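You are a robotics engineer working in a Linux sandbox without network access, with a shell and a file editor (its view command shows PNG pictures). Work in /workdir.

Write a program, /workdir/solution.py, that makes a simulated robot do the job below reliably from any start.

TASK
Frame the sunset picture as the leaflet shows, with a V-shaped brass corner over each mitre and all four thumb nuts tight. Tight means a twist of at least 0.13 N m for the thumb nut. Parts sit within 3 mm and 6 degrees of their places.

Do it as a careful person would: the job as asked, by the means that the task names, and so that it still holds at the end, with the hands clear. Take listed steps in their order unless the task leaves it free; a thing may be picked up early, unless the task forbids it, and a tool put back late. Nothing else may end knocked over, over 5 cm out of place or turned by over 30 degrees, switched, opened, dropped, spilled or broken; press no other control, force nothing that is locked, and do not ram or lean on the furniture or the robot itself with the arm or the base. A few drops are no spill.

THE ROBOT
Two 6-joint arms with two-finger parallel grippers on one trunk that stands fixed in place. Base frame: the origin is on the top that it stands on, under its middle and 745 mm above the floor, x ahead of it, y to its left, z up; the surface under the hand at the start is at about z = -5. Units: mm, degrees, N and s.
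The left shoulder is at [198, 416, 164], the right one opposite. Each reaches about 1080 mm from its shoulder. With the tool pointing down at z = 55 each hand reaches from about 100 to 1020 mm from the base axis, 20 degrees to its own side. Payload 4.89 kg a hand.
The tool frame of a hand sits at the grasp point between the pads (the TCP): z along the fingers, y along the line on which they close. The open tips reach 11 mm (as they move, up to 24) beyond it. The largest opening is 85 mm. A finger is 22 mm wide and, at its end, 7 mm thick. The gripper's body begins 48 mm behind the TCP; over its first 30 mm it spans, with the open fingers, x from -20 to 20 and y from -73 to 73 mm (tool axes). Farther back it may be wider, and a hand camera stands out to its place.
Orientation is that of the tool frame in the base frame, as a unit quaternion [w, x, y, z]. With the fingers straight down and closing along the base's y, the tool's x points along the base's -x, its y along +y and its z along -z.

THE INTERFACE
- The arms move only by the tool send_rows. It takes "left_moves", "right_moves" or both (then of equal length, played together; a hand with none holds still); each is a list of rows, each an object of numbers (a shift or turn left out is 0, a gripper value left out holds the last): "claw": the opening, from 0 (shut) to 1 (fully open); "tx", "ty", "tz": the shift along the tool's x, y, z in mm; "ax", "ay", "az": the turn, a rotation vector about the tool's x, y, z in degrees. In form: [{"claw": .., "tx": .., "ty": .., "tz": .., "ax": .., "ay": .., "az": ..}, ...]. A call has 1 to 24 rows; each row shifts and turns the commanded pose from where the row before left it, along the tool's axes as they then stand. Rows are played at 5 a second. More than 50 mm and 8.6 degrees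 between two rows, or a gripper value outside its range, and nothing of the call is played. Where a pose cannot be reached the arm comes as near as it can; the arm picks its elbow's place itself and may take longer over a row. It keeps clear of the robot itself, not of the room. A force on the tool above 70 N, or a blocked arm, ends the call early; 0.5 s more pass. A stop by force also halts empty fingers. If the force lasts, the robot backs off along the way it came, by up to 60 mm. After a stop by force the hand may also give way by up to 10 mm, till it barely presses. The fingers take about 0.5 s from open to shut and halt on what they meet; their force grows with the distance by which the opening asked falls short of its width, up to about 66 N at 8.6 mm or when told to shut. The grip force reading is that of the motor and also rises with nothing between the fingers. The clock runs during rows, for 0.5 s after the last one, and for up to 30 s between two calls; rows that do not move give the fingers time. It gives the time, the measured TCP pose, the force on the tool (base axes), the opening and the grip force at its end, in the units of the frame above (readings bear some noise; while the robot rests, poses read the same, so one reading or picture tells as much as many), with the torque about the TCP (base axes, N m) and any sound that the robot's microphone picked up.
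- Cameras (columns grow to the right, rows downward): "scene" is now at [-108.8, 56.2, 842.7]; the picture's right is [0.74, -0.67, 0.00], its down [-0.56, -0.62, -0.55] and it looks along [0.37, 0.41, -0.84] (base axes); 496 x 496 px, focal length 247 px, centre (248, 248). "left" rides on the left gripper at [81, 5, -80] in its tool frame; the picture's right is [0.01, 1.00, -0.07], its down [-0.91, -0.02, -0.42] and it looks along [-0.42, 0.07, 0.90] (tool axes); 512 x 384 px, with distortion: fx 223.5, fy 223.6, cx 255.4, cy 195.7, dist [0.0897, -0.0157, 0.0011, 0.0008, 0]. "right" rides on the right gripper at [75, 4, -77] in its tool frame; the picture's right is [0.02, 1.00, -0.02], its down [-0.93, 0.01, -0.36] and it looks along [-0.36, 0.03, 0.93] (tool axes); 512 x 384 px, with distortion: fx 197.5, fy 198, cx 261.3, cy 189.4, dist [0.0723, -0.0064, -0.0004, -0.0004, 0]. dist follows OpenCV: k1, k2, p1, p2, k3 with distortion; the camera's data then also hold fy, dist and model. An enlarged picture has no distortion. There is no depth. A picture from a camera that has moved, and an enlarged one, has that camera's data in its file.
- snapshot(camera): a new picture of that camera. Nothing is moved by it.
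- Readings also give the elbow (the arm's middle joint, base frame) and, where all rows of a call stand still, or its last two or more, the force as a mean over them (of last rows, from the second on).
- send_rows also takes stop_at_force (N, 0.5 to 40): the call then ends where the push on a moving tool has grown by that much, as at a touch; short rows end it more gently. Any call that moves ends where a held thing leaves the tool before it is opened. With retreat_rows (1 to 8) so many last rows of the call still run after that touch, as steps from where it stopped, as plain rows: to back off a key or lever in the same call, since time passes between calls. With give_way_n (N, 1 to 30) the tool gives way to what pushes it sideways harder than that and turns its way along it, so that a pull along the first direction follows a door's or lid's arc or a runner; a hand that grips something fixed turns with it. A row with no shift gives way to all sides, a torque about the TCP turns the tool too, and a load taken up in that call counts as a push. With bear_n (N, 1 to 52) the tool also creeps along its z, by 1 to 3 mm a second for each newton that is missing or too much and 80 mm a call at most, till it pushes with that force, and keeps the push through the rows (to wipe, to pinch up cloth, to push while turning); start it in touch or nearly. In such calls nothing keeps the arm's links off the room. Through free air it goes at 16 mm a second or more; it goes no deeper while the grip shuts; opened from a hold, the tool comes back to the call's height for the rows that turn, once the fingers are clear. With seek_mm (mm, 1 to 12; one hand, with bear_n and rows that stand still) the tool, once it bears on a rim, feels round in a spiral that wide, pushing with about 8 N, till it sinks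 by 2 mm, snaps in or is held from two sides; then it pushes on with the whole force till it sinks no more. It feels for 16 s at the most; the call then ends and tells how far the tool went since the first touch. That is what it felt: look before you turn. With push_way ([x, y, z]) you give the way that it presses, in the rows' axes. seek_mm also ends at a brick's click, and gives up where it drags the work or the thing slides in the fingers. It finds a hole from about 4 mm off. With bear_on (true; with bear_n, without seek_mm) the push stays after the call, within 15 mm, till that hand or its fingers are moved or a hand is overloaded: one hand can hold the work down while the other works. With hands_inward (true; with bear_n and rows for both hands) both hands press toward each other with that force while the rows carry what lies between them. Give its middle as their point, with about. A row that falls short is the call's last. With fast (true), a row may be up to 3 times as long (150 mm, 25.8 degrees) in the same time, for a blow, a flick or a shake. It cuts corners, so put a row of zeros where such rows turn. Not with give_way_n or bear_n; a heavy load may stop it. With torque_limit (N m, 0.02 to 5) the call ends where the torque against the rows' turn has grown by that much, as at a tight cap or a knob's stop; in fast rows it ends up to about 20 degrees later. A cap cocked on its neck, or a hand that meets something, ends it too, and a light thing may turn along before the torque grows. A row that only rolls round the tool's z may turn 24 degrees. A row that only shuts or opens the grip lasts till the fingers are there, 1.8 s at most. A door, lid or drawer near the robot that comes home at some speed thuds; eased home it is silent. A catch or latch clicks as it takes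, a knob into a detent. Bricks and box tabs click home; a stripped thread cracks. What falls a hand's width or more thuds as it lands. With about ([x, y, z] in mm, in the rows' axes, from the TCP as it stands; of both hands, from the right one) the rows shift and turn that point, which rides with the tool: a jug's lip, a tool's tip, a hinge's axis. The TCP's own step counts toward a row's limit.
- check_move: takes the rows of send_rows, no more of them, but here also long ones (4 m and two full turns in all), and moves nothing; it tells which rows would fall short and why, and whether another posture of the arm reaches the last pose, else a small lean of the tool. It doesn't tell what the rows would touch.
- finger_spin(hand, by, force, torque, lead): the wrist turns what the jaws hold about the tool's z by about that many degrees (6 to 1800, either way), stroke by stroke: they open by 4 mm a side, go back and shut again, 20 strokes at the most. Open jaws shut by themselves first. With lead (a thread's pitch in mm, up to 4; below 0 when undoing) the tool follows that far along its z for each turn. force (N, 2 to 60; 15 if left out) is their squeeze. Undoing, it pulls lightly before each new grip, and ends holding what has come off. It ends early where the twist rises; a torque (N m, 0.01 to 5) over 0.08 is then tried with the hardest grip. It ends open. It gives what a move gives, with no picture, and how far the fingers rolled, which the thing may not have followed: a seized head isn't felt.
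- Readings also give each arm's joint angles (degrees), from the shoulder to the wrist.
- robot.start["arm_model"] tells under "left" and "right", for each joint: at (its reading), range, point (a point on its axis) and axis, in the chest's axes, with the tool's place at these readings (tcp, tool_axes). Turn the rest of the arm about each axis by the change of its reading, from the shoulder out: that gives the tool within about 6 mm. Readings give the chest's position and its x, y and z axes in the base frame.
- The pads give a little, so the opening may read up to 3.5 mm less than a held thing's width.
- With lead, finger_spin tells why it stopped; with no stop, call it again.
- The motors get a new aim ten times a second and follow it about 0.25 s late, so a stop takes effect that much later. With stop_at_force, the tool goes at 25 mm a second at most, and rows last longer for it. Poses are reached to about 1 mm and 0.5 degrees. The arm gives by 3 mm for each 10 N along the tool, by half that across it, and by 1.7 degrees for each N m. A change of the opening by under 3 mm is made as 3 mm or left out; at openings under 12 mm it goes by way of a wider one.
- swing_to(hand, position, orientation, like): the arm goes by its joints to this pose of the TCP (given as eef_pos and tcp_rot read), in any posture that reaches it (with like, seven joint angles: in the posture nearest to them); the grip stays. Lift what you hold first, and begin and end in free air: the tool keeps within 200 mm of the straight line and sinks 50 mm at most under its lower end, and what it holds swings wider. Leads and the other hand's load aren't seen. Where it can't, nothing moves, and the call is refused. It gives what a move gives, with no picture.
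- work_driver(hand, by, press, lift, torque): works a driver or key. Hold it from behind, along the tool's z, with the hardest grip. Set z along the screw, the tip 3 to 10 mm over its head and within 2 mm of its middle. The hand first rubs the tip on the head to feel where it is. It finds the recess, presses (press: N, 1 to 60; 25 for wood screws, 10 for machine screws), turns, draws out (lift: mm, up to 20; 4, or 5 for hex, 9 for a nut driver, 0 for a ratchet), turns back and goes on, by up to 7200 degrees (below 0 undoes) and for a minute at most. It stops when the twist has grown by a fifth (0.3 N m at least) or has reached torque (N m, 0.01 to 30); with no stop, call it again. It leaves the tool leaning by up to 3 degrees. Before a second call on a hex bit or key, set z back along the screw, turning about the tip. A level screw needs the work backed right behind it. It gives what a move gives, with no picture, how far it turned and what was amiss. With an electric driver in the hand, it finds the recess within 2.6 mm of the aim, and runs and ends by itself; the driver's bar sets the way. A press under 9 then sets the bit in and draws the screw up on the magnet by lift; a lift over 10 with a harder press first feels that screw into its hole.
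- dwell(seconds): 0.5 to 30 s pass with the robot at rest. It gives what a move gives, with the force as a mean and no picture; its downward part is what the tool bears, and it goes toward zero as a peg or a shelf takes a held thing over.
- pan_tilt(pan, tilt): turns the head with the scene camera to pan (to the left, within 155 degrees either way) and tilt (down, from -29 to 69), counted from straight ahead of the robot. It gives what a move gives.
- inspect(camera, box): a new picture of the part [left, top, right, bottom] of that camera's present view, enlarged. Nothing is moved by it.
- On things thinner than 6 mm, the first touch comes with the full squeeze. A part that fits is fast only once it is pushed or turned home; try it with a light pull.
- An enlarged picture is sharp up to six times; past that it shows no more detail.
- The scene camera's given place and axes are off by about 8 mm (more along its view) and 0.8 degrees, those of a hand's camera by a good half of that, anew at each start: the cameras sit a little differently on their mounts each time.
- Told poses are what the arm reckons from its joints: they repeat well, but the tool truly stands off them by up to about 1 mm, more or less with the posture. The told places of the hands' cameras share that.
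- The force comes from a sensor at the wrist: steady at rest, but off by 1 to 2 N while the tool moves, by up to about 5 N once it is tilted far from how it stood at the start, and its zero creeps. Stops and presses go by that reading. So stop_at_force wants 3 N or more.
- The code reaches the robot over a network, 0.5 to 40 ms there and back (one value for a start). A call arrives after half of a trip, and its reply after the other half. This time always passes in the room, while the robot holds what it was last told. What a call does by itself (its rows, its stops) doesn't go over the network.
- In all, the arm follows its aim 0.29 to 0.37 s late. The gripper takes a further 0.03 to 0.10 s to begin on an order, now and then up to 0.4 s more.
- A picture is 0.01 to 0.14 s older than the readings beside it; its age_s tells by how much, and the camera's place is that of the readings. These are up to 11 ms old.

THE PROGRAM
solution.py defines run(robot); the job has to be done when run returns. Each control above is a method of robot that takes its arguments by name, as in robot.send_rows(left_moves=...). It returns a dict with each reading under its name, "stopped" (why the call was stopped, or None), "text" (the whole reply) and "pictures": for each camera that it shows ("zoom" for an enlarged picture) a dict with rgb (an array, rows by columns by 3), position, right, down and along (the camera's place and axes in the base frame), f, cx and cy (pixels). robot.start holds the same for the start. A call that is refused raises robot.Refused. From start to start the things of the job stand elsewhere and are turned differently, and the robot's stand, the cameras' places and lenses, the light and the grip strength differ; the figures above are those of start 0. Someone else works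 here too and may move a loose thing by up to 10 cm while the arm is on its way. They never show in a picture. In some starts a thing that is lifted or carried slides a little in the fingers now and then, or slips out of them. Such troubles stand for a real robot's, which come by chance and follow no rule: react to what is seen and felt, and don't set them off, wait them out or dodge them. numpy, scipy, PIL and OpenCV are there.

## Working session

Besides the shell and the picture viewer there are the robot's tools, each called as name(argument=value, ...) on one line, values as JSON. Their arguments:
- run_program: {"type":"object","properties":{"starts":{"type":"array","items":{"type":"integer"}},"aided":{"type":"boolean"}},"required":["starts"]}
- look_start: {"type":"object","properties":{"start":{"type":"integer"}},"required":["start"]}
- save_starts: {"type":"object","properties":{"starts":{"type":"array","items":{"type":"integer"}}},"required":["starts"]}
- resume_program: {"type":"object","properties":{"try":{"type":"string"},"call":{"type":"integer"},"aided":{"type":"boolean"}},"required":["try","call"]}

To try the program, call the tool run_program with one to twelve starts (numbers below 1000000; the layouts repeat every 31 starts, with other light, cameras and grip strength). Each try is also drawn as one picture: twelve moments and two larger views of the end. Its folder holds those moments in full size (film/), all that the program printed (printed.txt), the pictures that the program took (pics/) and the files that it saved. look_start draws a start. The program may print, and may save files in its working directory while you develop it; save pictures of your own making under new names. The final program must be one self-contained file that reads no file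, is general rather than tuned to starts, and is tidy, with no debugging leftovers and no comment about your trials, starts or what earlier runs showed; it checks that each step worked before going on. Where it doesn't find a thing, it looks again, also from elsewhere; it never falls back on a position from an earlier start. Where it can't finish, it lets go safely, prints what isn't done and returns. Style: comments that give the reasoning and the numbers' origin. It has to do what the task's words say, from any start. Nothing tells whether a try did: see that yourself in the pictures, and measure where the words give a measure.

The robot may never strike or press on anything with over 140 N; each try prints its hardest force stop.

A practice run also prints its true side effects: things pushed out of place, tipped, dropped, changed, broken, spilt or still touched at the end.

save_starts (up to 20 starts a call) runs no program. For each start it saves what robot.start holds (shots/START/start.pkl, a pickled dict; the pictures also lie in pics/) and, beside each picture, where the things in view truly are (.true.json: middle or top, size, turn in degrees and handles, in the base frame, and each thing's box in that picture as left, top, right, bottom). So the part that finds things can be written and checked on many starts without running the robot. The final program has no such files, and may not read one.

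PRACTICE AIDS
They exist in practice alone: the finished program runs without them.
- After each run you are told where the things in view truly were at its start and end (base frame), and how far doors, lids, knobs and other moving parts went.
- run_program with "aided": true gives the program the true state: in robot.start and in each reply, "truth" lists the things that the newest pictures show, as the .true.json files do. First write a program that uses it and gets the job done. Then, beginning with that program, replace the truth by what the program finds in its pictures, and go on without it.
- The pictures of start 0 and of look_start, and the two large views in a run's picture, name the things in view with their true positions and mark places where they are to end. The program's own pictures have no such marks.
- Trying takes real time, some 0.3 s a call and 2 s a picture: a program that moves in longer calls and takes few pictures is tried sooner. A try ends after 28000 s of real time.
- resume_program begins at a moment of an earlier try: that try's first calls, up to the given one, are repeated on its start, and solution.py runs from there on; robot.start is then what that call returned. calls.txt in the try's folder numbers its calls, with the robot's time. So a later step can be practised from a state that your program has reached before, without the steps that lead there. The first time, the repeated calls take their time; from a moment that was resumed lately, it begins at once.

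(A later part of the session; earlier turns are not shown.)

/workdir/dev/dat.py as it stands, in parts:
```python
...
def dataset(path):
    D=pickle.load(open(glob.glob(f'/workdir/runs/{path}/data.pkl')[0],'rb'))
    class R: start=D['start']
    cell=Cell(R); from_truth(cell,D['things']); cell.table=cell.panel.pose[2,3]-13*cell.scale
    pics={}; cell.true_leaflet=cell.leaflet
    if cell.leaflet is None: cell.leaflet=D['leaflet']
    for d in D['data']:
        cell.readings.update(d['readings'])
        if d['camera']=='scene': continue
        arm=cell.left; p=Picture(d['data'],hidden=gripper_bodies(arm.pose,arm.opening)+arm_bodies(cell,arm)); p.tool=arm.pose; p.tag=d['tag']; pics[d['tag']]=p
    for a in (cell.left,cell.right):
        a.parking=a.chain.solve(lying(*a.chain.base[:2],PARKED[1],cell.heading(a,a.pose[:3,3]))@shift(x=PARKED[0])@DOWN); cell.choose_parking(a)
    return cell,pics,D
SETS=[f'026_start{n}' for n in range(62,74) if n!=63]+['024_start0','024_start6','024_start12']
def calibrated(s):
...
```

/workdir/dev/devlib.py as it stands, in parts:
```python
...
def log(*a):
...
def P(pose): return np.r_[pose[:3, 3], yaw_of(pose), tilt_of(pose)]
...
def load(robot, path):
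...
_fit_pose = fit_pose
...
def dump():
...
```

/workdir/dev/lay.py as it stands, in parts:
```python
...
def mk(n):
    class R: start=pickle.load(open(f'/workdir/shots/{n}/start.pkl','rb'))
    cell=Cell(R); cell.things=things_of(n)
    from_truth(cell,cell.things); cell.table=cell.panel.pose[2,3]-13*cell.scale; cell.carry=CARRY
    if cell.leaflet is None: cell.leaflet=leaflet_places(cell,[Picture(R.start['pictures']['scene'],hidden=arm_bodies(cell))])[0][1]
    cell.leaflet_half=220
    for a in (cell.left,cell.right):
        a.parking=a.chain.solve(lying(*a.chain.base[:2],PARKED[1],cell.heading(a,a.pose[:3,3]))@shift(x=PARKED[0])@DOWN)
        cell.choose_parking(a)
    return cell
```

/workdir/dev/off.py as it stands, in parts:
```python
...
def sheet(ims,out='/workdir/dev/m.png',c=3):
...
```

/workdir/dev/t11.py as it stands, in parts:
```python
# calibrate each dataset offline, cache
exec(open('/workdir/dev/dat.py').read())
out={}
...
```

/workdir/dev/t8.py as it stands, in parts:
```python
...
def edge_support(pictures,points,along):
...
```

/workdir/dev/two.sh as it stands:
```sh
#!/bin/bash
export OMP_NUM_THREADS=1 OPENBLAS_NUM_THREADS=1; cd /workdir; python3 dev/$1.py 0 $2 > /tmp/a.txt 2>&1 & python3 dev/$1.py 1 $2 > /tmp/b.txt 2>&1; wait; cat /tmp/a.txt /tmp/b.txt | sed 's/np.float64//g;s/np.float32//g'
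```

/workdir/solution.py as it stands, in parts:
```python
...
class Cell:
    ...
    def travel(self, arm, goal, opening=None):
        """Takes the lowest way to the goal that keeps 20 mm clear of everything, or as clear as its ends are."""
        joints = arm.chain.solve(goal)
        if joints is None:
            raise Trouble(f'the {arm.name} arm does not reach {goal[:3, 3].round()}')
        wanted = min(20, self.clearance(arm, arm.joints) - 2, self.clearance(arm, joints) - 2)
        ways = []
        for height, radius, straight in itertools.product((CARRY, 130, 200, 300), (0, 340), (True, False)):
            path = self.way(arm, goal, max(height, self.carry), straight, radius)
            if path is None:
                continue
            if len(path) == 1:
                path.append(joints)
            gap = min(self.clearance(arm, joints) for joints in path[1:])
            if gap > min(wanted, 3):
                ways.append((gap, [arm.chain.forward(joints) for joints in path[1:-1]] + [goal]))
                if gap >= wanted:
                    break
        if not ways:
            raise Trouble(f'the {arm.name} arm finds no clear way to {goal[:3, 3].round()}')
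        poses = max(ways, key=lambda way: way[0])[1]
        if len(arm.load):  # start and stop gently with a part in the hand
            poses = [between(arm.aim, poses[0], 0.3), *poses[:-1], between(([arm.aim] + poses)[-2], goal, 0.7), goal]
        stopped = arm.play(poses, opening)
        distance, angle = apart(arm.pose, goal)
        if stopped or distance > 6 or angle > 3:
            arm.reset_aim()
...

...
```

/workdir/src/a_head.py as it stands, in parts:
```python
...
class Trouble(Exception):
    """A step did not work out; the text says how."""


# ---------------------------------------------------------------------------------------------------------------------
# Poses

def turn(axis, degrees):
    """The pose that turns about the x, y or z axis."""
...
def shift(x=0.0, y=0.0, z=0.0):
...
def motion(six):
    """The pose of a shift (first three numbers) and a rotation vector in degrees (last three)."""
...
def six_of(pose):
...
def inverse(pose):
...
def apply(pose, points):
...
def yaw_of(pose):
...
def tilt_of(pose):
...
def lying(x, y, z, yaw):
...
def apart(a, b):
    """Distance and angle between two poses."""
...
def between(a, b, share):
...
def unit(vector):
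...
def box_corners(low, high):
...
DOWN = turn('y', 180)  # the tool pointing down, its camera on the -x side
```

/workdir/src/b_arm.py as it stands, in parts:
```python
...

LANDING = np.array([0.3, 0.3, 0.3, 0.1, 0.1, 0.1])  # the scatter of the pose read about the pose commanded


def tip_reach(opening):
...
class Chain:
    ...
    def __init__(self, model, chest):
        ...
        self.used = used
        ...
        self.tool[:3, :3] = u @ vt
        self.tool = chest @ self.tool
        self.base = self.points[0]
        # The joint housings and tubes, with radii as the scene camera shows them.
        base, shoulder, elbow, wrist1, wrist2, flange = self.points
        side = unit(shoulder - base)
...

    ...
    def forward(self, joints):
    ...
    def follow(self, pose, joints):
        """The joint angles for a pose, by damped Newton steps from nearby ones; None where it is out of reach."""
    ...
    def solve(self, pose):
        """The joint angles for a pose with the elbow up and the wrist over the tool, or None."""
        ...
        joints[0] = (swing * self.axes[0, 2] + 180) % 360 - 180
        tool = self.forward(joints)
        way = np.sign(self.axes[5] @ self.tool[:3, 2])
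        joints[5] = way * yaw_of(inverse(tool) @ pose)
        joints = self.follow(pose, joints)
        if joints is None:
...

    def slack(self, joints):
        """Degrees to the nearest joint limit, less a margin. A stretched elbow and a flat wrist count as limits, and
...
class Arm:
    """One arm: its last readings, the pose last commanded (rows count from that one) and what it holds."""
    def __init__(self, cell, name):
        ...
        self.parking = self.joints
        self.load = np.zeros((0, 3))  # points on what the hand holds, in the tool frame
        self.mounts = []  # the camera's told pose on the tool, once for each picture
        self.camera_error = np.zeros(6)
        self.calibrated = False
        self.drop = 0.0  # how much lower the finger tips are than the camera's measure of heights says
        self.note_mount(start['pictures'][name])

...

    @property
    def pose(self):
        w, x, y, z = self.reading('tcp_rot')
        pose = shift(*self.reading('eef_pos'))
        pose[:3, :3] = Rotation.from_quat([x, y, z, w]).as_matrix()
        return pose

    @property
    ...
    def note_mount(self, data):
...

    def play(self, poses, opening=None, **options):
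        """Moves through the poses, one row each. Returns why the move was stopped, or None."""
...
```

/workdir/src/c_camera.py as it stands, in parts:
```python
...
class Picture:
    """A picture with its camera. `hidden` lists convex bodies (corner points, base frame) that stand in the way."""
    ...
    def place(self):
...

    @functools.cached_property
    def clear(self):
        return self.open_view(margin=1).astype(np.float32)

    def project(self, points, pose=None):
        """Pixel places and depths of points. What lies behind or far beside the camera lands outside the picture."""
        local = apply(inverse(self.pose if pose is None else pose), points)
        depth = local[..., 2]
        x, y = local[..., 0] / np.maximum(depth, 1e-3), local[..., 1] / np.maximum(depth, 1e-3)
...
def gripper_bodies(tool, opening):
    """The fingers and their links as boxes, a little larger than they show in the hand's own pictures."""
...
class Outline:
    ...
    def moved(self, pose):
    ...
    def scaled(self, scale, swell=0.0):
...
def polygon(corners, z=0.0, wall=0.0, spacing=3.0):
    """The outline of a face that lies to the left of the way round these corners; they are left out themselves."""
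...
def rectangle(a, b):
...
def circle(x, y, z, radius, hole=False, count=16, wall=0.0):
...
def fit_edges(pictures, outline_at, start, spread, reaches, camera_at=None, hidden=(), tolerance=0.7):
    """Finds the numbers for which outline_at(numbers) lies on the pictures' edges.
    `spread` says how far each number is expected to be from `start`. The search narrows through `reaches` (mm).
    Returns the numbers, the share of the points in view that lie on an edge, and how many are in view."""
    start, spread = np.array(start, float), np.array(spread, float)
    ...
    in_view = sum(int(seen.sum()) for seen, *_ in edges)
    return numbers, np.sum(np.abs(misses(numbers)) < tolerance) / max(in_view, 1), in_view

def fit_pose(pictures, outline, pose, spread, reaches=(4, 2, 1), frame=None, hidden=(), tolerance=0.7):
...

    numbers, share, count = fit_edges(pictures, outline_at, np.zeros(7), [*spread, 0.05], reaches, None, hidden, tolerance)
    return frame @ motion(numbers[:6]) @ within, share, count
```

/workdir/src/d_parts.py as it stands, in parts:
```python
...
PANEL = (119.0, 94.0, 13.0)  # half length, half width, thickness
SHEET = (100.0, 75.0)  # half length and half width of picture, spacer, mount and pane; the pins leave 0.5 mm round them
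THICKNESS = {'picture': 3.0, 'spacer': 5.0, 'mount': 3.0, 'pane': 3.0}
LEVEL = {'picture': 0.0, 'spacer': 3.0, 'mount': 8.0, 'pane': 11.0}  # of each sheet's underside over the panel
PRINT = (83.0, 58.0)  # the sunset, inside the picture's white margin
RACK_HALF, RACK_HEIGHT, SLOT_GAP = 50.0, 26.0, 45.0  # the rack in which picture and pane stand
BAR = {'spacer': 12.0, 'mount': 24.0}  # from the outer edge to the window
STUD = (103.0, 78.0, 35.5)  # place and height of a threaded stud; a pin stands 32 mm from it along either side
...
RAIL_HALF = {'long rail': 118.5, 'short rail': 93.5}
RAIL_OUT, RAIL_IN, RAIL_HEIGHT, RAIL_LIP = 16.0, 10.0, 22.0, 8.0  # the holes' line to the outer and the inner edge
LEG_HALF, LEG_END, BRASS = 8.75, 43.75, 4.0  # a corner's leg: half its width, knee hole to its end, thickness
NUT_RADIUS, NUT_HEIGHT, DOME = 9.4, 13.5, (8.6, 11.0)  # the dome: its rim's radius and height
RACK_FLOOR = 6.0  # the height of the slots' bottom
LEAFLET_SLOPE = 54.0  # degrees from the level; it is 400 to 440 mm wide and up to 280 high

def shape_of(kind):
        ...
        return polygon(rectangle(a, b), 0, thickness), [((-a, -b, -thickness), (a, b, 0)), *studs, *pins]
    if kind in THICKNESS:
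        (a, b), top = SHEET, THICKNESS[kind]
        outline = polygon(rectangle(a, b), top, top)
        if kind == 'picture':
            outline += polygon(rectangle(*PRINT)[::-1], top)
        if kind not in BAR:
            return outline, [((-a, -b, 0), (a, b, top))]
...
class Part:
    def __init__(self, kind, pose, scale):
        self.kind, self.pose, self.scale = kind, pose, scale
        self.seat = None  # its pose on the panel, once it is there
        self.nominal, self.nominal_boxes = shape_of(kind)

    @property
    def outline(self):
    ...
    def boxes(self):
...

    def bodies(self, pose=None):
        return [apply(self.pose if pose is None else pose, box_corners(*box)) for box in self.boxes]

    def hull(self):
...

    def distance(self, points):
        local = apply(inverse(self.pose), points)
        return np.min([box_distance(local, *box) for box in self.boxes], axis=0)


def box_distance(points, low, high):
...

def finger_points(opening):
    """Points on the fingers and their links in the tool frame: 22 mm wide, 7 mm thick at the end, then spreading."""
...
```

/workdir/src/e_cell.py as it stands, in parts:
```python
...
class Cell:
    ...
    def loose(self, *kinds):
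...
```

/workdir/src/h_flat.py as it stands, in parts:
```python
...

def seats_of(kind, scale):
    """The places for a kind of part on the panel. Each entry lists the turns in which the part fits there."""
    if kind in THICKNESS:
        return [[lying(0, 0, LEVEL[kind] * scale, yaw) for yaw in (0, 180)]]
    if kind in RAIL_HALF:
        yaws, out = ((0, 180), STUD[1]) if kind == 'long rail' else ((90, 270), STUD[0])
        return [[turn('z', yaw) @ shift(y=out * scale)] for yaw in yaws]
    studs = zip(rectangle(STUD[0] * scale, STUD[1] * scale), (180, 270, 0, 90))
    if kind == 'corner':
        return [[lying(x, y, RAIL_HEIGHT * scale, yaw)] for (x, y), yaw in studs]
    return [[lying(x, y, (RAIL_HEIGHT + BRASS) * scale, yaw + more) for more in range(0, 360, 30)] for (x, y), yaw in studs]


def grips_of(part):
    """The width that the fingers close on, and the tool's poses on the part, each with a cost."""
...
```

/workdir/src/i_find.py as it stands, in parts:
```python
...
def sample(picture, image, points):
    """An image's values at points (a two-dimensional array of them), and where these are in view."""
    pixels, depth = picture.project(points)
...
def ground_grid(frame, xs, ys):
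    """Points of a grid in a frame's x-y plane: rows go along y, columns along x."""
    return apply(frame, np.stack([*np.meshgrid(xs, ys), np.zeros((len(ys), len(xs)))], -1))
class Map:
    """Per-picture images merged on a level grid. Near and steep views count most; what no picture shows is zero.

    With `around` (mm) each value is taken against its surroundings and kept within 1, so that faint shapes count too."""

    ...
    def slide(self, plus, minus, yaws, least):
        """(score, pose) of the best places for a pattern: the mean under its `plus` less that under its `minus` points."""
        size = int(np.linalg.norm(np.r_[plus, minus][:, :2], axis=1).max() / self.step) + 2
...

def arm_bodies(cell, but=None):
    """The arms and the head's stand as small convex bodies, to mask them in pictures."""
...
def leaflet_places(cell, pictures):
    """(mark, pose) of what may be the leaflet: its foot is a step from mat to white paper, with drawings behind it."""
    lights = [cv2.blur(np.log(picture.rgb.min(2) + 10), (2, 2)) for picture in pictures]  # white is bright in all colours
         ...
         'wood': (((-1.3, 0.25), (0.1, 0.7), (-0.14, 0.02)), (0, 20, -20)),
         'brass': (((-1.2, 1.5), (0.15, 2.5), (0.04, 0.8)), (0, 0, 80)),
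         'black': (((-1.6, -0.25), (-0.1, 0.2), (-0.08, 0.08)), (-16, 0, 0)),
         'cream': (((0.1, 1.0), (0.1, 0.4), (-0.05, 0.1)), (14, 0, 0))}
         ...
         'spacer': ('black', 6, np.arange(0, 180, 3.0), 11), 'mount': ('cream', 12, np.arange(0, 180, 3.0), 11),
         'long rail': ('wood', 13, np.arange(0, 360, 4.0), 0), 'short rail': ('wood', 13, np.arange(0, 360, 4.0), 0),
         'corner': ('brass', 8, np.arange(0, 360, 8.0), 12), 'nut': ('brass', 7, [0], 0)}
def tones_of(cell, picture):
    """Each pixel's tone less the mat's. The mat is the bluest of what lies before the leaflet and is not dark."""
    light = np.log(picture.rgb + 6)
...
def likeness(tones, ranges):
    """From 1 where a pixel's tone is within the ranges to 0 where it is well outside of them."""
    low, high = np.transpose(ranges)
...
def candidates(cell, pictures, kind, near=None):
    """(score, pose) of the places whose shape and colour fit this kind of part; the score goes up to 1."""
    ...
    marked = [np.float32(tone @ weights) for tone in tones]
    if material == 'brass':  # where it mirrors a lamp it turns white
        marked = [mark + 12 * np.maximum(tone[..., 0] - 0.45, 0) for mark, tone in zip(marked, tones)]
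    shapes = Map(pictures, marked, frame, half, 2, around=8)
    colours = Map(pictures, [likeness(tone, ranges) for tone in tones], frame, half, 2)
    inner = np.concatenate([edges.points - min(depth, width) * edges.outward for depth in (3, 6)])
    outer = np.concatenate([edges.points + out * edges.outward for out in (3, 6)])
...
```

```bash
cd /workdir; python3 - <<'E'
s=open('src/c_camera.py').read()
s=s.replace('''    def project(self, points, pose=None):''','''    @functools.cached_property
    def grain(self):
        """Which way the edges run: a vector at twice the angle of their normal, of length 1 where one is clear."""
        gy, gx = np.gradient(np.log(cv2.GaussianBlur(self.rgb, (0, 0), 0.8) + 20), axis=(0, 1))
        field = np.dstack([(gx * gx - gy * gy).sum(2), (2 * gx * gy).sum(2)])
        return cv2.GaussianBlur(field / ((gx * gx + gy * gy).sum(2) + 0.02 ** 2)[..., None], (0, 0), 1.2)

    def project(self, points, pose=None):''')
open('src/c_camera.py','w').write(s)
s=open('src/i_find.py').read()
s=s.replace('''def arm_bodies(cell''','''def edge_support(pictures, points, along):
    """For a two-dimensional array of points: from 1 where edges run that way through them to -1 where they cross."""
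    total = weights = 0
    for picture in pictures:
        grain, seen = sample(picture, picture.grain, points)
        step = picture.project(points + along)[0] - picture.project(points)[0]
        (x, y), weight = np.moveaxis(unit(step), -1, 0), seen * np.sum(step * step, -1)
        total, weights = total + weight * (grain[..., 0] * (y * y - x * x) - 2 * grain[..., 1] * x * y), weights + weight
    return total / (weights + 0.005)


def arm_bodies(cell''')
s=s.replace("""         'brass': (((-1.2, 1.5), (0.15, 2.5), (0.04, 0.8)), (0, 0, 80)),
         'black': (((-1.6, -0.25),""","""         'brass': (((-1.2, 1.5), (0.5, 2.5), (0.09, 0.8)), (0, 0, 80)),
         'black': (((-1.6, -0.12),""")
s=s.replace("KIT = (","GLARE = ((0.4, 2.0), (0.0, 2.5), (0.0, 0.8))  # brass turns white where it mirrors a lamp\nKIT = (")
s=s.replace("""    if material == 'brass':  # where it mirrors a lamp it turns white
        marked = [mark + 12 * np.maximum(tone[..., 0] - 0.45, 0) for mark, tone in zip(marked, tones)]
    shapes = Map(pictures, marked, frame, half, 2, around=8)
    colours = Map(pictures, [likeness(tone, ranges) for tone in tones], frame, half, 2)
""","""    alike = [likeness(tone, ranges) for tone in tones]
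    if material == 'brass':
        marked = [mark + 12 * np.maximum(tone[..., 0] - GLARE[0][0], 0) for mark, tone in zip(marked, tones)]
        alike = [np.maximum(like, likeness(tone, GLARE)) for like, tone in zip(alike, tones)]
    shapes, colours = Map(pictures, marked, frame, half, 2, around=8), Map(pictures, alike, frame, half, 2)
""")
open('src/i_find.py','w').write(s)
E
cat > dev/t4.py <<'E'
exec(open('/workdir/dev/dat.py').read())
R=[]
for s in SETS[int(sys.argv[1])::2]:
    cell,pics,D=calibrated(s); sv=[p for t,p in pics.items() if t.startswith('survey')]; t0=time.time()
    for kind in ['spacer','mount','long rail','short rail','corner','nut']:
        c=candidates(cell,sv,kind)[:40]
        true=[p for p in cell.parts if p.kind==kind]; ol=true[0].outline
        order=['panel','mount','spacer','long rail','short rail','corner','nut']
        others=[p for p in [cell.panel]+cell.parts if p.kind in order[:order.index(kind)]]
        for sc,pose in c:
            best=sorted(sv,key=lambda p:-sample(p,p.rgb,ol.moved(pose).points[None])[1].mean()/np.linalg.norm(p.place-pose[:3,3])**2)[:2]
            tl=3 if kind in BAR else 1e-3
            pose2,share,cnt=_fit_pose(best,ol,pose,(3,3,tl,tl,tl,3),(6,4,2.5),tolerance=1.2)
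            o=ol.moved(pose2); e=o[ol.wall[:,2]<0]; sup=edge_support(sv,e.points[None],e.along[None]).mean()
            d=[np.linalg.norm(p.pose[:2,3]-pose2[:2,3]) for p in true]; i=int(np.argmin(d))
            face=e.points-5*e.outward-[0,0,2]
            ov=max(np.mean(p.distance(face)<(3 if kind!='nut' else 8)) for p in true+others)
            R.append(dict(s=s[-2:],kind=kind,sc=sc,share=share,sup=sup,d=d[i],i=i,ov=ov,yaw=apart(true[i].pose,pose2)[1],pose=pose2,n=len(true)))
    print(s,time.time()-t0)
pickle.dump(R,open(f'/tmp/R{sys.argv[1]}.pkl','wb'))
E
dev/two.sh t4 | head -3
cat > dev/t4b.py <<'E'
import pickle,numpy as np
R=pickle.load(open('/tmp/R0.pkl','rb'))+pickle.load(open('/tmp/R1.pkl','rb'))
for name,f in [('sc',lambda r:r['sc']),('share',lambda r:r['share']),('sup',lambda r:r['sup']),('sc*share',lambda r:r['sc']*r['share']),('sc*sup',lambda r:r['sc']*r['sup'])]:
  print(name)
  for kind in ['spacer','mount','long rail','short rail','corner','nut']:
    row=[]
    for s in sorted({r['s'] for r in R}):
        Q=[r for r in R if r['s']==s and r['kind']==kind]
        t=min(max([f(r) for r in Q if r['i']==i and r['d']<5],default=0) for i in range(Q[0]['n']))
        fl=max([f(r) for r in Q if r['ov']<.25 and r['d']>8],default=0)
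        row.append('%2d/%2d%s'%(min(99,100*t),min(99,100*fl),'!' if fl>t else ' '))
    print('  %-10s'%kind,' '.join(row))
E
python3 dev/t4b.py
```

```text
026_start62 38.36387348175049
026_start65 40.120869636535645
026_start67 36.416311740875244
sc
  spacer     53/27  62/30  55/36  71/35   0/31!  0/39! 52/33  33/30  47/27  68/34  70/36  69/34   0/36! 45/32 
  mount      83/18  92/29  92/24  89/22  89/19  92/24  90/20  90/15  97/25  78/19  92/21  94/22  93/18  85/21 
  long rail  68/56  64/41  72/53  78/60  86/54  76/63  64/57  76/54  70/49  81/65  80/51  60/47  73/50  79/50 
  short rail 80/66  64/40  75/36  83/36  80/29  84/12   0/22! 81/47  74/49  83/40  60/17  25/44! 76/36  51/35 
  corner     85/53  73/47  69/43  86/45  82/52  85/58  76/48  87/43  61/50  92/49  69/49  62/52  85/60  69/47 
  nut        92/60  89/51  76/49  75/63  81/65  93/76  85/69   0/43! 93/55  86/47  91/70   0/57! 93/51  80/72 
share
  spacer     71/95! 74/49  79/52  50/43   0/38!  0/47! 78/50  75/48  82/54  78/40  79/44  87/48   0/51! 55/43 
  mount      68/46  86/49  97/52  78/47  79/46  98/52  80/44  98/41  99/54  70/45  94/44  99/35  97/43  80/48 
  long rail  80/68  92/73  83/78  82/78  92/64  81/71  67/69! 98/72  70/70  78/83! 81/69  80/77  91/77  87/78 
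  short rail 82/72  91/48  92/72  83/70  80/65  94/58   0/53! 90/61  93/73  94/55  91/36  95/72  95/69  87/61 
  corner     71/36  69/36  81/38  55/36  76/33  75/33  59/53  54/32  79/47  62/38  48/42  79/37  81/46  72/43 
  nut        34/50! 44/53! 26/48! 30/53! 48/58! 25/50! 32/60!  0/44! 42/60! 14/50! 26/57!  0/52! 36/38! 39/57!
sup
  spacer     79/46  72/44  68/39  76/47   0/49!  0/43! 55/39  59/38  62/47  68/46  70/37  75/42   0/59! 54/36 
  mount      83/44  83/43  86/34  83/33  83/34  86/55  79/31  86/41  85/38  75/33  84/50  83/33  89/36  78/40 
  long rail  73/57  79/63  82/62  77/59  77/66  80/65  73/58  79/63  76/59  75/59  77/62  76/52  74/59  76/59 
  short rail 69/70! 78/51  80/66  76/52  79/65  72/78!  0/40! 77/70  78/47  75/50  81/55  72/68  72/77! 74/65 
  corner     59/38  66/29  64/35  47/33  47/36  60/37  61/26  63/26  68/55  60/27  38/33  65/36  74/37  57/29 
  nut        45/19  56/23  59/23  29/20  51/24  61/25  18/26!  0/42! 57/33  36/16  55/24   0/26! 62/22  32/21 
sc*share
  spacer     38/11  46/14  43/15  36/12   0/11!  0/18! 41/13  25/11  39/12  54/10  55/14  60/14   0/14! 24/12 
  mount      57/ 8  79/14  89/ 8  70/ 9  71/ 7  91/11  72/ 9  89/ 5  97/12  54/ 9  87/ 6  94/ 6  91/ 7  68/ 7 
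  long rail  61/34  60/29  60/41  71/39  80/33  62/45  50/39  74/37  49/33  65/45  66/35  48/34  66/39  68/33 
  short rail 70/31  59/15  69/13  74/25  65/11  79/ 4   0/10! 77/27  70/24  79/18  57/ 5  23/31! 72/10  44/15 
  corner     63/16  51/11  57/16  50/10  62/15  67/17  45/25  47/12  49/14  58/17  33/20  49/17  69/17  50/19 
  nut        32/30  40/27  20/20  27/33! 40/38  24/30! 28/35!  0/15! 40/23  12/19! 23/36!  0/28! 34/19  34/39!
sc*sup
  spacer     42/ 8  45/13  37/14  55/11   0/15!  0/17! 29/11  20/11  29/10  46/12  49/13  52/12   0/20! 24/10 
  mount      69/ 6  77/13  79/ 7  74/ 7  74/ 4  80/12  71/ 5  78/ 3  83/ 9  59/ 6  78/ 6  79/ 4  83/ 4  66/ 6 
  long rail  53/30  51/25  59/32  63/33  69/32  61/34  49/33  61/32  53/28  63/35  63/30  46/22  54/28  60/30 
  short rail 59/46  50/18  61/13  65/14  64/10  66/ 4   0/ 8! 65/29  57/16  67/15  51/ 6  19/21! 55/12  38/16 
  corner     54/18  52/11  51/15  43/13  40/18  51/22  53/10  58/ 9  43/18  57/12  26/13  40/16  66/22  43/13 
  nut        42/ 8  51/12  45/ 9  23/11  42/16  58/15  16/15   0/ 7! 55/17  32/ 6  51/15   0/13! 59/ 8  28/11 
```

```bash
cd /workdir; cat > dev/t5.py <<'E'
exec(open('/workdir/dev/dat.py').read())
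R=pickle.load(open('/tmp/R0.pkl','rb'))+pickle.load(open('/tmp/R1.pkl','rb')); ims=[]
for s in SETS:
    Q0=[r for r in R if r['s']==s[-2:]]; cell=None
    for kind in ['spacer','short rail','nut']:
        Q=[r for r in Q0 if r['kind']==kind]
        for i in range(Q[0]['n']):
            if max([r['sc']*r['sup'] for r in Q if r['i']==i and r['d']<5],default=0)<.2:
                if cell is None: cell,pics,D=calibrated(s); sv=[p for t,p in pics.items() if t.startswith('survey')]
                p=cell.loose(kind)[i]; h=150 if kind!='nut' else 75
                fr=shift(*p.pose[:3,3])@shift(z=p.outline.points[0,2]); k=150/h
                im=np.ascontiguousarray(np.clip(np.dstack([Map(sv,[q.rgb[...,c].copy() for q in sv],fr,(h,h),1/k).values for c in range(3)]),0,255).astype(np.uint8))
                near=[r for r in Q if r['i']==i and r['d']<30]
                print(s[-2:],kind,P(p.pose),[(round(r['sc'],2),round(r['sup'],2),round(r['d'])) for r in near[:3]])
                for pose,col in [(p.pose,(0,255,0))]+[(r['pose'],(255,0,0)) for r in near[:1]]:
                    for q in (apply(inverse(fr)@pose,p.outline.points[::3])[:,:2]+h)*k: cv2.circle(im,tuple(q.round().astype(int)),0,col)
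                ims.append(im)
sheet(ims,c=4)
E
python3 dev/t5.py | sed 's/np.float..//g'
```

```text
66 spacer [ 226.    363.      9.62 -112.      0.  ] [((0.43), (0.54), 7)]
67 spacer [243.   396.     8.39 -91.     0.  ] [((0.32), (0.47), 7), ((0.28), (0.32), 25), ((0.25), (0.33), 22)]
68 short rail [116.52 -32.26  -3.21 -63.     0.  ] [((0.65), (0.58), 6)]
68 nut [ 455.    201.     -2.27 -111.      0.  ] [((0.89), (0.18), 4)]
69 nut [134.    18.    -1.84  58.     0.  ] [((0.92), (0.47), 5)]
73 short rail [ 66.05 214.48  -7.   -80.     0.  ] [((0.35), (0.49), 18), ((0.26), (0.45), 24), ((0.25), (0.76), 1)]
73 nut [208.   248.    -7.75 -99.     0.  ] [((0.9), (0.52), 6)]
t0 spacer [193.   929.     1.37 -80.     0.  ] [((0.52), (0.7), 6), ((0.31), (0.59), 25)]
```

View /workdir/dev/m.png

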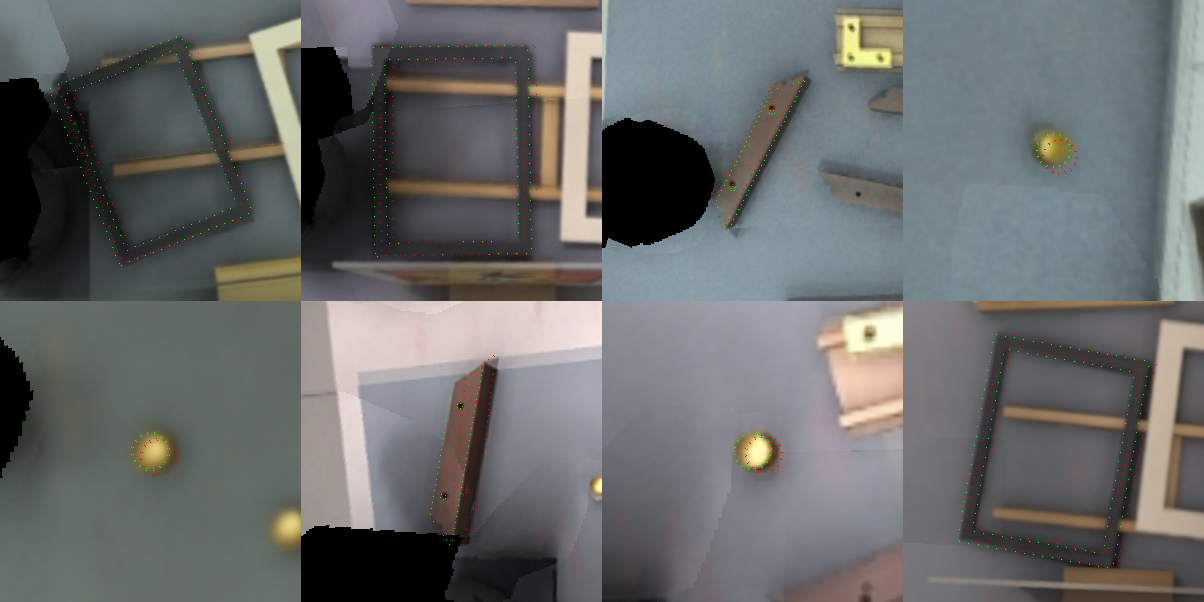

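```bash
cd /workdir; cat runs/*/printed.txt | grep -o 'stopped in row[^;]*' | sed 's/[0-9]\+/N/g' | sort | uniq -c; grep -h 'opening\|foot short\|tip short\|peaks\|leaning' runs/01[345]_start27/printed.txt | cut -c1-140 | head -30; grep -h ' short \|in hand' runs/014_start27/printed.txt runs/019_start27/printed.txt | cut -c1-130 | head -40
```

```text
      4 stopped in row N (left hand): the force on the tool changed by as much as was asked
      2 stopped in row N (left hand): the held thing left the tool
      3 stopped in row N (left hand): the torque grew by the amount asked
[26] opening 3.3 [0.  0.  1.1]
[27] opening 3.3 [ 1.  -0.3 -2.2]
[40] foot short -0.11 [-0.23  0.18  0.11 -0.16 -0.11 -0.13]
[42] leaning [-0.7 -2.  -1.6]
[43] tip short 1.73 tip height -0.74
[60] short 0.0 opening 13.3 13.0 27.4 [ 0.4 -0.3  0.7]
[61] opening 13.3 [ 1.1 -0.4 -0.6]
[88] short 0.0 opening 24.8 26.0 17.6 [ 0.3 -0.8 -0.4]
[89] opening 24.8 [ 0.7  0.6 -0.7]
[111] opening 3.3 [ 0.7 -0.2  0.6]
[112] opening 3.3 [ 0.4 -0.4 -2.4]
[125] foot short -1.14 [-0.01  0.79  1.14 -0.16 -0.2   0.09]
[127] leaning [-0.1 -0.4 -2. ]
[128] tip short 0.0 tip height -2.05
left_opening: 20.0
right_opening: 85.1
[60] short 0.0 opening 13.3 13.0 27.4 [ 0.4 -0.3  0.7]
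[64] in hand [-0.06 -1.    0.24  0.1  -0.25 -0.07] 0.98 133
[70] short 0.69 [-0.13  0.06 -0.79  0.15  0.08 -0.19] [-0.5 -0.7  0.8]
[88] short 0.0 opening 24.8 26.0 17.6 [ 0.3 -0.8 -0.4]
[92] in hand [ 0.22 -1.35  0.04 -1.33 -0.21  0.2 ] 0.83 266
[102] short 19.15 [  0.1   -0.57 -19.24   0.08   0.14   0.14] [ 0.4 -0.2 -0.7]
[125] foot short -1.14 [-0.01  0.79  1.14 -0.16 -0.2   0.09]
[128] tip short 0.0 tip height -2.05
[221] short rail [ 0.5   0.2  -0.   -0.   -0.   -0.47] 1.0 206
[225] short 0.0 opening 28.1 28.16 76.4 [-0.2 -0.5  0.7]
[232] in hand [-0.11 -0.37  0.37 -0.    0.15  0.1 ] 1.0 246
[240] short 3.83 [-0.63  0.18 -3.82 -0.22  0.62 -0.12] [ 0.7 -0.7  1.9]
[241] short 3.83 [-0.64  0.08 -3.82 -0.34  0.5  -0.12] [ 1.2 -1.   1.8]
[242] short 3.63 [-0.63  0.18 -3.62 -0.34  0.5  -0.12] [ 1.8 -1.7 13.8]
[247]    truth short frame rail [345.0, 255.0, 24.0] 178.0 0 [12.0, 36.0]
[247]    truth short frame rail [334.0, 26.0, 28.0] -2.0 2 [12.0, 44.0]
[247] CHECK short rail [ 0.97  0.76 -0.   -0.   -0.    0.72] 0.87 52
[253]    TEXT right hand out of reach, approached as far as the arm can: row 5 (row 5: the arm would meet the robot's body; short 
[255] short 0.0 opening 0.0 18.95 58.8 [ 0.4  0.  -0.1]
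[264] in hand [ 1.4  -0.07  0.2   0.02 -0.03 -0.04] 0.35 234
[267] short 1.02 [-0.08 -0.11 -1.02 -0.21 -0.15 -0.07] [-0.4 -1.4  5.5]
[280] short 0.0 opening 19.6 18.95 77.0 [-0.1  0.1  0.5]
[289] in hand [-0.41 -0.39 -0.01 -0.03 -0.    0.11] 0.95 260
[292] short 0.13 [-0.3  -0.36 -0.13 -0.03 -0.    0.03] [-0.4  1.1  3.7]
[307] short 0.0 opening 19.6 18.95 76.9 [ 0.3 -1.4  0.9]
[316] in hand [ 0.16  0.01 -0.1  -0.   -0.02  0.02] 0.98 279
[319] short 1.62 [ 0.05 -0.03 -1.62 -0.    0.14  0.28] [ 0.6 -0.6  0.5]
[332] short 0.0 opening 19.6 18.95 76.5 [0.2 0.2 0.9]
[341] in hand [ 0.24 -0.35 -0.24  0.05  0.1  -0.08] 0.94 291
[345] short 14.07 [ -0.43   0.08 -14.07  -0.06   0.1    0.25] [ 2.3 -0.4  1.1]
[346] short 0.47 [-0.8   0.29 -0.46 -0.07 -0.13  0.13] [2.1 0.5 6.9]
```

```bash
cd /workdir; mkdir -p old && cp -r src old/src_ctx2 && python3 - <<'E'
import re
s=open('src/b_arm.py').read()
s=s.replace('''        self.load = np.zeros((0, 3))  # points on what the hand holds, in the tool frame
''','''        self.load = NOTHING  # points on what the hand holds, in the tool frame
        self.source = None  # the tool's pose where it took that up
''')
s=s.replace('''        self.drop = 0.0  # how much lower the finger tips are than the camera's measure of heights says
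''','')
s=s.replace('''about the pose commanded
''','''about the pose commanded
NOTHING = np.zeros((0, 3))
''')
a=s.index('    def play(self'); 
s=s[:a]+'''    def send(self, rows, **options):
        """Plays rows. True if the force or torque limit that was asked for ended them; any other stop is trouble."""
        reply = self.cell.call('send_rows', **{f'{self.name}_moves': rows}, **options)
        stopped = reply['stopped'] or ('a pose is out of reach' if 'out of reach' in reply['text'] else '')
        if stopped:
            self.reset_aim()
        if stopped and 'asked' not in stopped:
            raise Trouble(f'the {self.name} arm: {stopped}')
        return bool(stopped)

    def play(self, poses, opening=None, **options):
        """Moves through the poses, one row each. True if a touch ended the move."""
        rows, end = self.rows(poses)
        path = sum(abs(row[key]) for row in rows for key in ('tx', 'ty', 'tz'))
        if opening is not None:
            rows[0]['claw'] = float(np.clip(opening / 85, 0, 1))
        if any(self.send(rows[i:i + 24], **options) for i in range(0, len(rows), 24)):
            return True
        back = inverse(end) @ self.aim
        self.aim = end
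        # The commanded pose is never told, and 0.1 degrees of error in it grow to 1 mm over a long move. So a Kalman
        # filter corrects it from each landing in free air.
        carry = np.kron(np.eye(2), back[:3, :3])
        carry[:3, 3:] = np.radians(np.cross(back[:3, 3], back[:3, :3].T).T)
        self.doubt = carry @ self.doubt @ carry.T + np.diag(LANDING ** 2) / 25
        error = six_of(inverse(self.aim) @ self.pose)
        if path > 2 and not options:
            gain = self.doubt @ np.linalg.inv(self.doubt + np.diag(LANDING ** 2))
            self.aim, self.doubt = self.aim @ motion(gain @ error), self.doubt - gain @ self.doubt
        return False

    def reset_aim(self):
        """After a stop the robot counts from where the tool stands."""
        self.aim, self.doubt = self.pose, np.diag(LANDING ** 2)

    def line(self, goal, step=30.0, **options):
        """Moves straight to the goal in rows of this many mm."""
        distance, angle = apart(self.aim, goal)
        count = int(max(distance / step, angle / min(8, step))) + 1
        return self.play([between(self.aim, goal, (i + 1) / count) for i in range(count)], **options)

    def rise(self, height):
        """Straight up, gently at first."""
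        self.play([shift(z=height * share) @ self.aim for share in (0.06, 0.18, 0.36, 0.64, 1)])

    def lower(self, goal, force=4.0, step=3.0):
        """Moves straight to the goal unless something is touched; the tool then barely presses on that."""
        return self.line(goal, step, stop_at_force=force)

    def grip(self, opening):
        self.play([self.aim], opening=opening)

    def settle(self, goal):
        """Goes to a pose in free air. The joints stick within 0.5 mm, so a poor landing is made anew from aside."""
        self.line(goal)
        for attempt in range(3):
            if np.hypot(*(inverse(goal) @ self.pose)[:2, 3]) < 0.45 + 0.1 * attempt:
                break
            self.play([goal @ shift(2, 2 - 4 * (attempt % 2), -2), goal, goal])

    def roll(self, angle, advance=0.0, **options):
        """Advances along the tool, then turns the last joint to this angle in the 24 degree rows allowed for that."""
        degrees = angle - self.chain.roll_sign * self.joints[5]
        count = int(abs(degrees) / 23.9) + 1
        step = round(degrees / count, 1)
        self.aim = self.aim @ lying(0, 0, advance, step * count)
        return self.send([{'tz': advance}] + [{'az': step}] * count, **options)

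    def wiggle(self, radius, force):
        """Bears down with this force while it circles twice, as one eases a part onto pins."""
        centre = self.aim
        ring = [shift(*apply(turn('z', angle), [radius, 0, 0])) @ centre for angle in range(0, 720, 60)]
        way = {'push_way': np.round(-centre[2, :3], 3).tolist()} if tilt_of(centre) > 5 else {}
        self.play([centre, *ring, centre, centre], bear_n=force, **way)
        # The push stays on after the call, and the arm gives 0.3 mm for each newton of it.
        self.aim = shift(z=self.pose[2, 3] - 0.3 * force - centre[2, 3]) @ centre
        self.doubt[2, 2] += 1
'''
s=s.replace('''        self.base = self.points[0]
''','''        self.base = self.points[0]
        self.roll_sign = np.sign(self.axes[5] @ self.tool[:3, 2])
''')
s=s.replace('''        tool = self.forward(joints)
        way = np.sign(self.axes[5] @ self.tool[:3, 2])
        joints[5] = way * yaw_of(inverse(tool) @ pose)
''','''        joints[5] = self.roll_sign * yaw_of(inverse(self.forward(joints)) @ pose)
''')
open('src/b_arm.py','w').write(s)

s=open('src/d_parts.py').read()
s=s.replace("RACK_HALF, RACK_HEIGHT, SLOT_GAP = 50.0, 26.0, 45.0  # the rack in which picture and pane stand\n","RACK = (50.0, 39.5, 26.0)  # half length, half width and height of the rack in which picture and pane stand\nSLOT_GAP, SLOT_FLOOR = 45.0, 6.0  # between its two slots, and the height of their bottom\n")
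s=s.replace("RACK_FLOOR = 6.0  # the height of the slots' bottom\n","")
s=s.replace('''    if kind in THICKNESS:
        (a, b), top''','''    if kind == 'rack':
        a, b, top = RACK
        return polygon(rectangle(a, b), top, top), [((-a, -b, 0), (a, b, top))]
    if kind in THICKNESS:
        (a, b), top''')
s=s.replace('''        if kind == 'picture':
            outline += polygon(rectangle(*PRINT)[::-1], top)
''','')
s=s.replace('''        self.seat = None  # its pose on the panel, once it is there
''','''        self.seat = None  # its pose on the panel, once it is there
        self.tight = False  # of a nut
''')
s=s.replace('''    def bodies(self, pose=None):
        return [apply(self.pose if pose is None else pose, box_corners(*box)) for box in self.boxes]
''','''    @property
    def centre(self):
        return apply(self.pose, self.boxes.mean((0, 1)))

    def bodies(self):
        return [apply(self.pose, box_corners(*box)) for box in self.boxes]
''')
s=s.replace('''    def distance(self, points):
        local = apply(inverse(self.pose), points)
        return np.min([box_distance(local, *box) for box in self.boxes], axis=0)
''','''    def distance(self, points, axes=3):
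        """How far points are from the part; with two axes, as seen from above."""
        local = apply(inverse(self.pose), points)[..., :axes]
        return np.min([box_distance(local, *box) for box in self.boxes[..., :axes]], axis=0)
''')
a=s.index('def finger_points')
s=s[:a].rstrip()+'\n\n'
s=s.replace("LEAFLET_SLOPE = 54.0","ORDER = ('picture', 'spacer', 'mount', 'pane', 'long rail', 'short rail', 'corner', 'nut')\nLEAFLET_SLOPE = 54.0")
s+='''
def seats_of(kind, scale):
    """The places for a kind of part on the panel. Each entry lists the turns in which the part fits there."""
    if kind in THICKNESS:
        return [[lying(0, 0, LEVEL[kind] * scale, yaw) for yaw in (0, 180)]]
    if kind in RAIL_HALF:
        yaws, out = ((0, 180), STUD[1]) if kind == 'long rail' else ((90, 270), STUD[0])
        return [[turn('z', yaw) @ shift(y=out * scale)] for yaw in yaws]
    studs = zip(rectangle(STUD[0] * scale, STUD[1] * scale), (180, 270, 0, 90))
    if kind == 'corner':
        return [[lying(x, y, RAIL_HEIGHT * scale, yaw)] for (x, y), yaw in studs]
    return [[lying(x, y, (RAIL_HEIGHT + BRASS) * scale, yaw) for yaw in range(0, 360, 45)] for (x, y), _ in studs]

'''
open('src/d_parts.py','w').write(s)
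E
rm src/f_calib.py src/g_sheets.py src/h_flat.py src/i_find.py
cat > src/e_cell.py <<'E'

# ---------------------------------------------------------------------------------------------------------------------
# The cell: what is known of the room, and moves through it. One arm works at a time while the other waits aside.

POLE = [((0, 0, z), 55) for z in (0, 40)] + [((-0.17 * z, 0, z), 40) for z in range(80, 880, 40)]  # the head's stand
PARKED = (330.0, 430.0)  # a waiting hand's distance from its base, and its height
CARRY = 68.0  # over the table; clears the finished frame, which is 53 mm high


class Cell:
    def __init__(self, robot):
        self.robot = robot
        self.readings = dict(robot.start)
        self.left, self.right = Arm(self, 'left'), Arm(self, 'right')
        self.working = self.left
        self.table = -5.0  # as told, until it is measured
        self.scale = 1.0
        self.parts = []
        self.panel = None
        self.slot = None  # where the picture stood in the rack
        self.leaflet = None  # the pose of the middle of its foot, x toward the wall
        self.leaflet_half = 260.0  # half its width, with room for error until it is measured
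        self.carry = 230.0  # the least height of a way; it clears the upright sheets until these are found
        self.surveys = 0
        self.attempt = 0  # at the present step; a new attempt looks from another side
        self.mistaken = []  # (kind, place) of what proved not to be there

    def call(self, name, **arguments):
        try:
            reply = getattr(self.robot, name)(**arguments)
        except self.robot.Refused as refusal:
            raise Trouble(f'{name} was refused: {refusal}') from refusal
        self.readings.update(reply)
        return reply

    def other(self, arm):
        return self.right if arm is self.left else self.left

    def loose(self, *kinds):
        return [part for part in self.parts if part.seat is None and part.kind in kinds]

    def seated(self, *kinds):
        return [part for part in self.parts if part.seat is not None and part.kind in kinds]

    def free_seats(self, kind):
        taken = [part.seat[:2, 3] for part in self.seated(kind)]
        return [turns for turns in seats_of(kind, self.scale)
                if not any(np.linalg.norm(turns[0][:2, 3] - place) < 20 for place in taken)]

    def set_panel(self, pose):
        self.panel.pose = pose
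        for part in self.seated(*ORDER):
            part.pose = pose @ part.seat

    def forget(self, part, reason):
        self.parts.remove(part)
        self.mistaken.append((part.kind, part.pose[:2, 3]))
        return Trouble(f'the {part.kind} {reason}')

    # Clearance

    def leaflet_distance(self, points):
        x, y, z = np.moveaxis(apply(inverse(self.leaflet), points), -1, 0)
        slope = np.radians(LEAFLET_SLOPE)
        wedge = np.maximum.reduce([np.cos(slope) * z - np.sin(slope) * x, np.abs(y) - self.leaflet_half, z - 285])
        return np.minimum(wedge, 185 - x)  # the wall is just behind its top

    def room_distance(self, points):
        """How far points are from the leaflet, the wall behind it, the head's stand and the sheets in the rack."""
        centres, radii = (np.array(column) for column in zip(*POLE))
        distance = np.min(np.linalg.norm(points[:, None] - centres, axis=2) - radii, axis=1)
        if self.leaflet is not None:
            distance = np.minimum(distance, self.leaflet_distance(points))
        for part in self.loose('picture', 'pane'):  # thickened, so that no way passes through between two of its steps
            distance = np.minimum(distance, part.distance(points) - 15)
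        return distance

    def clearance(self, arm, joints, load=NOTHING, parked=False):
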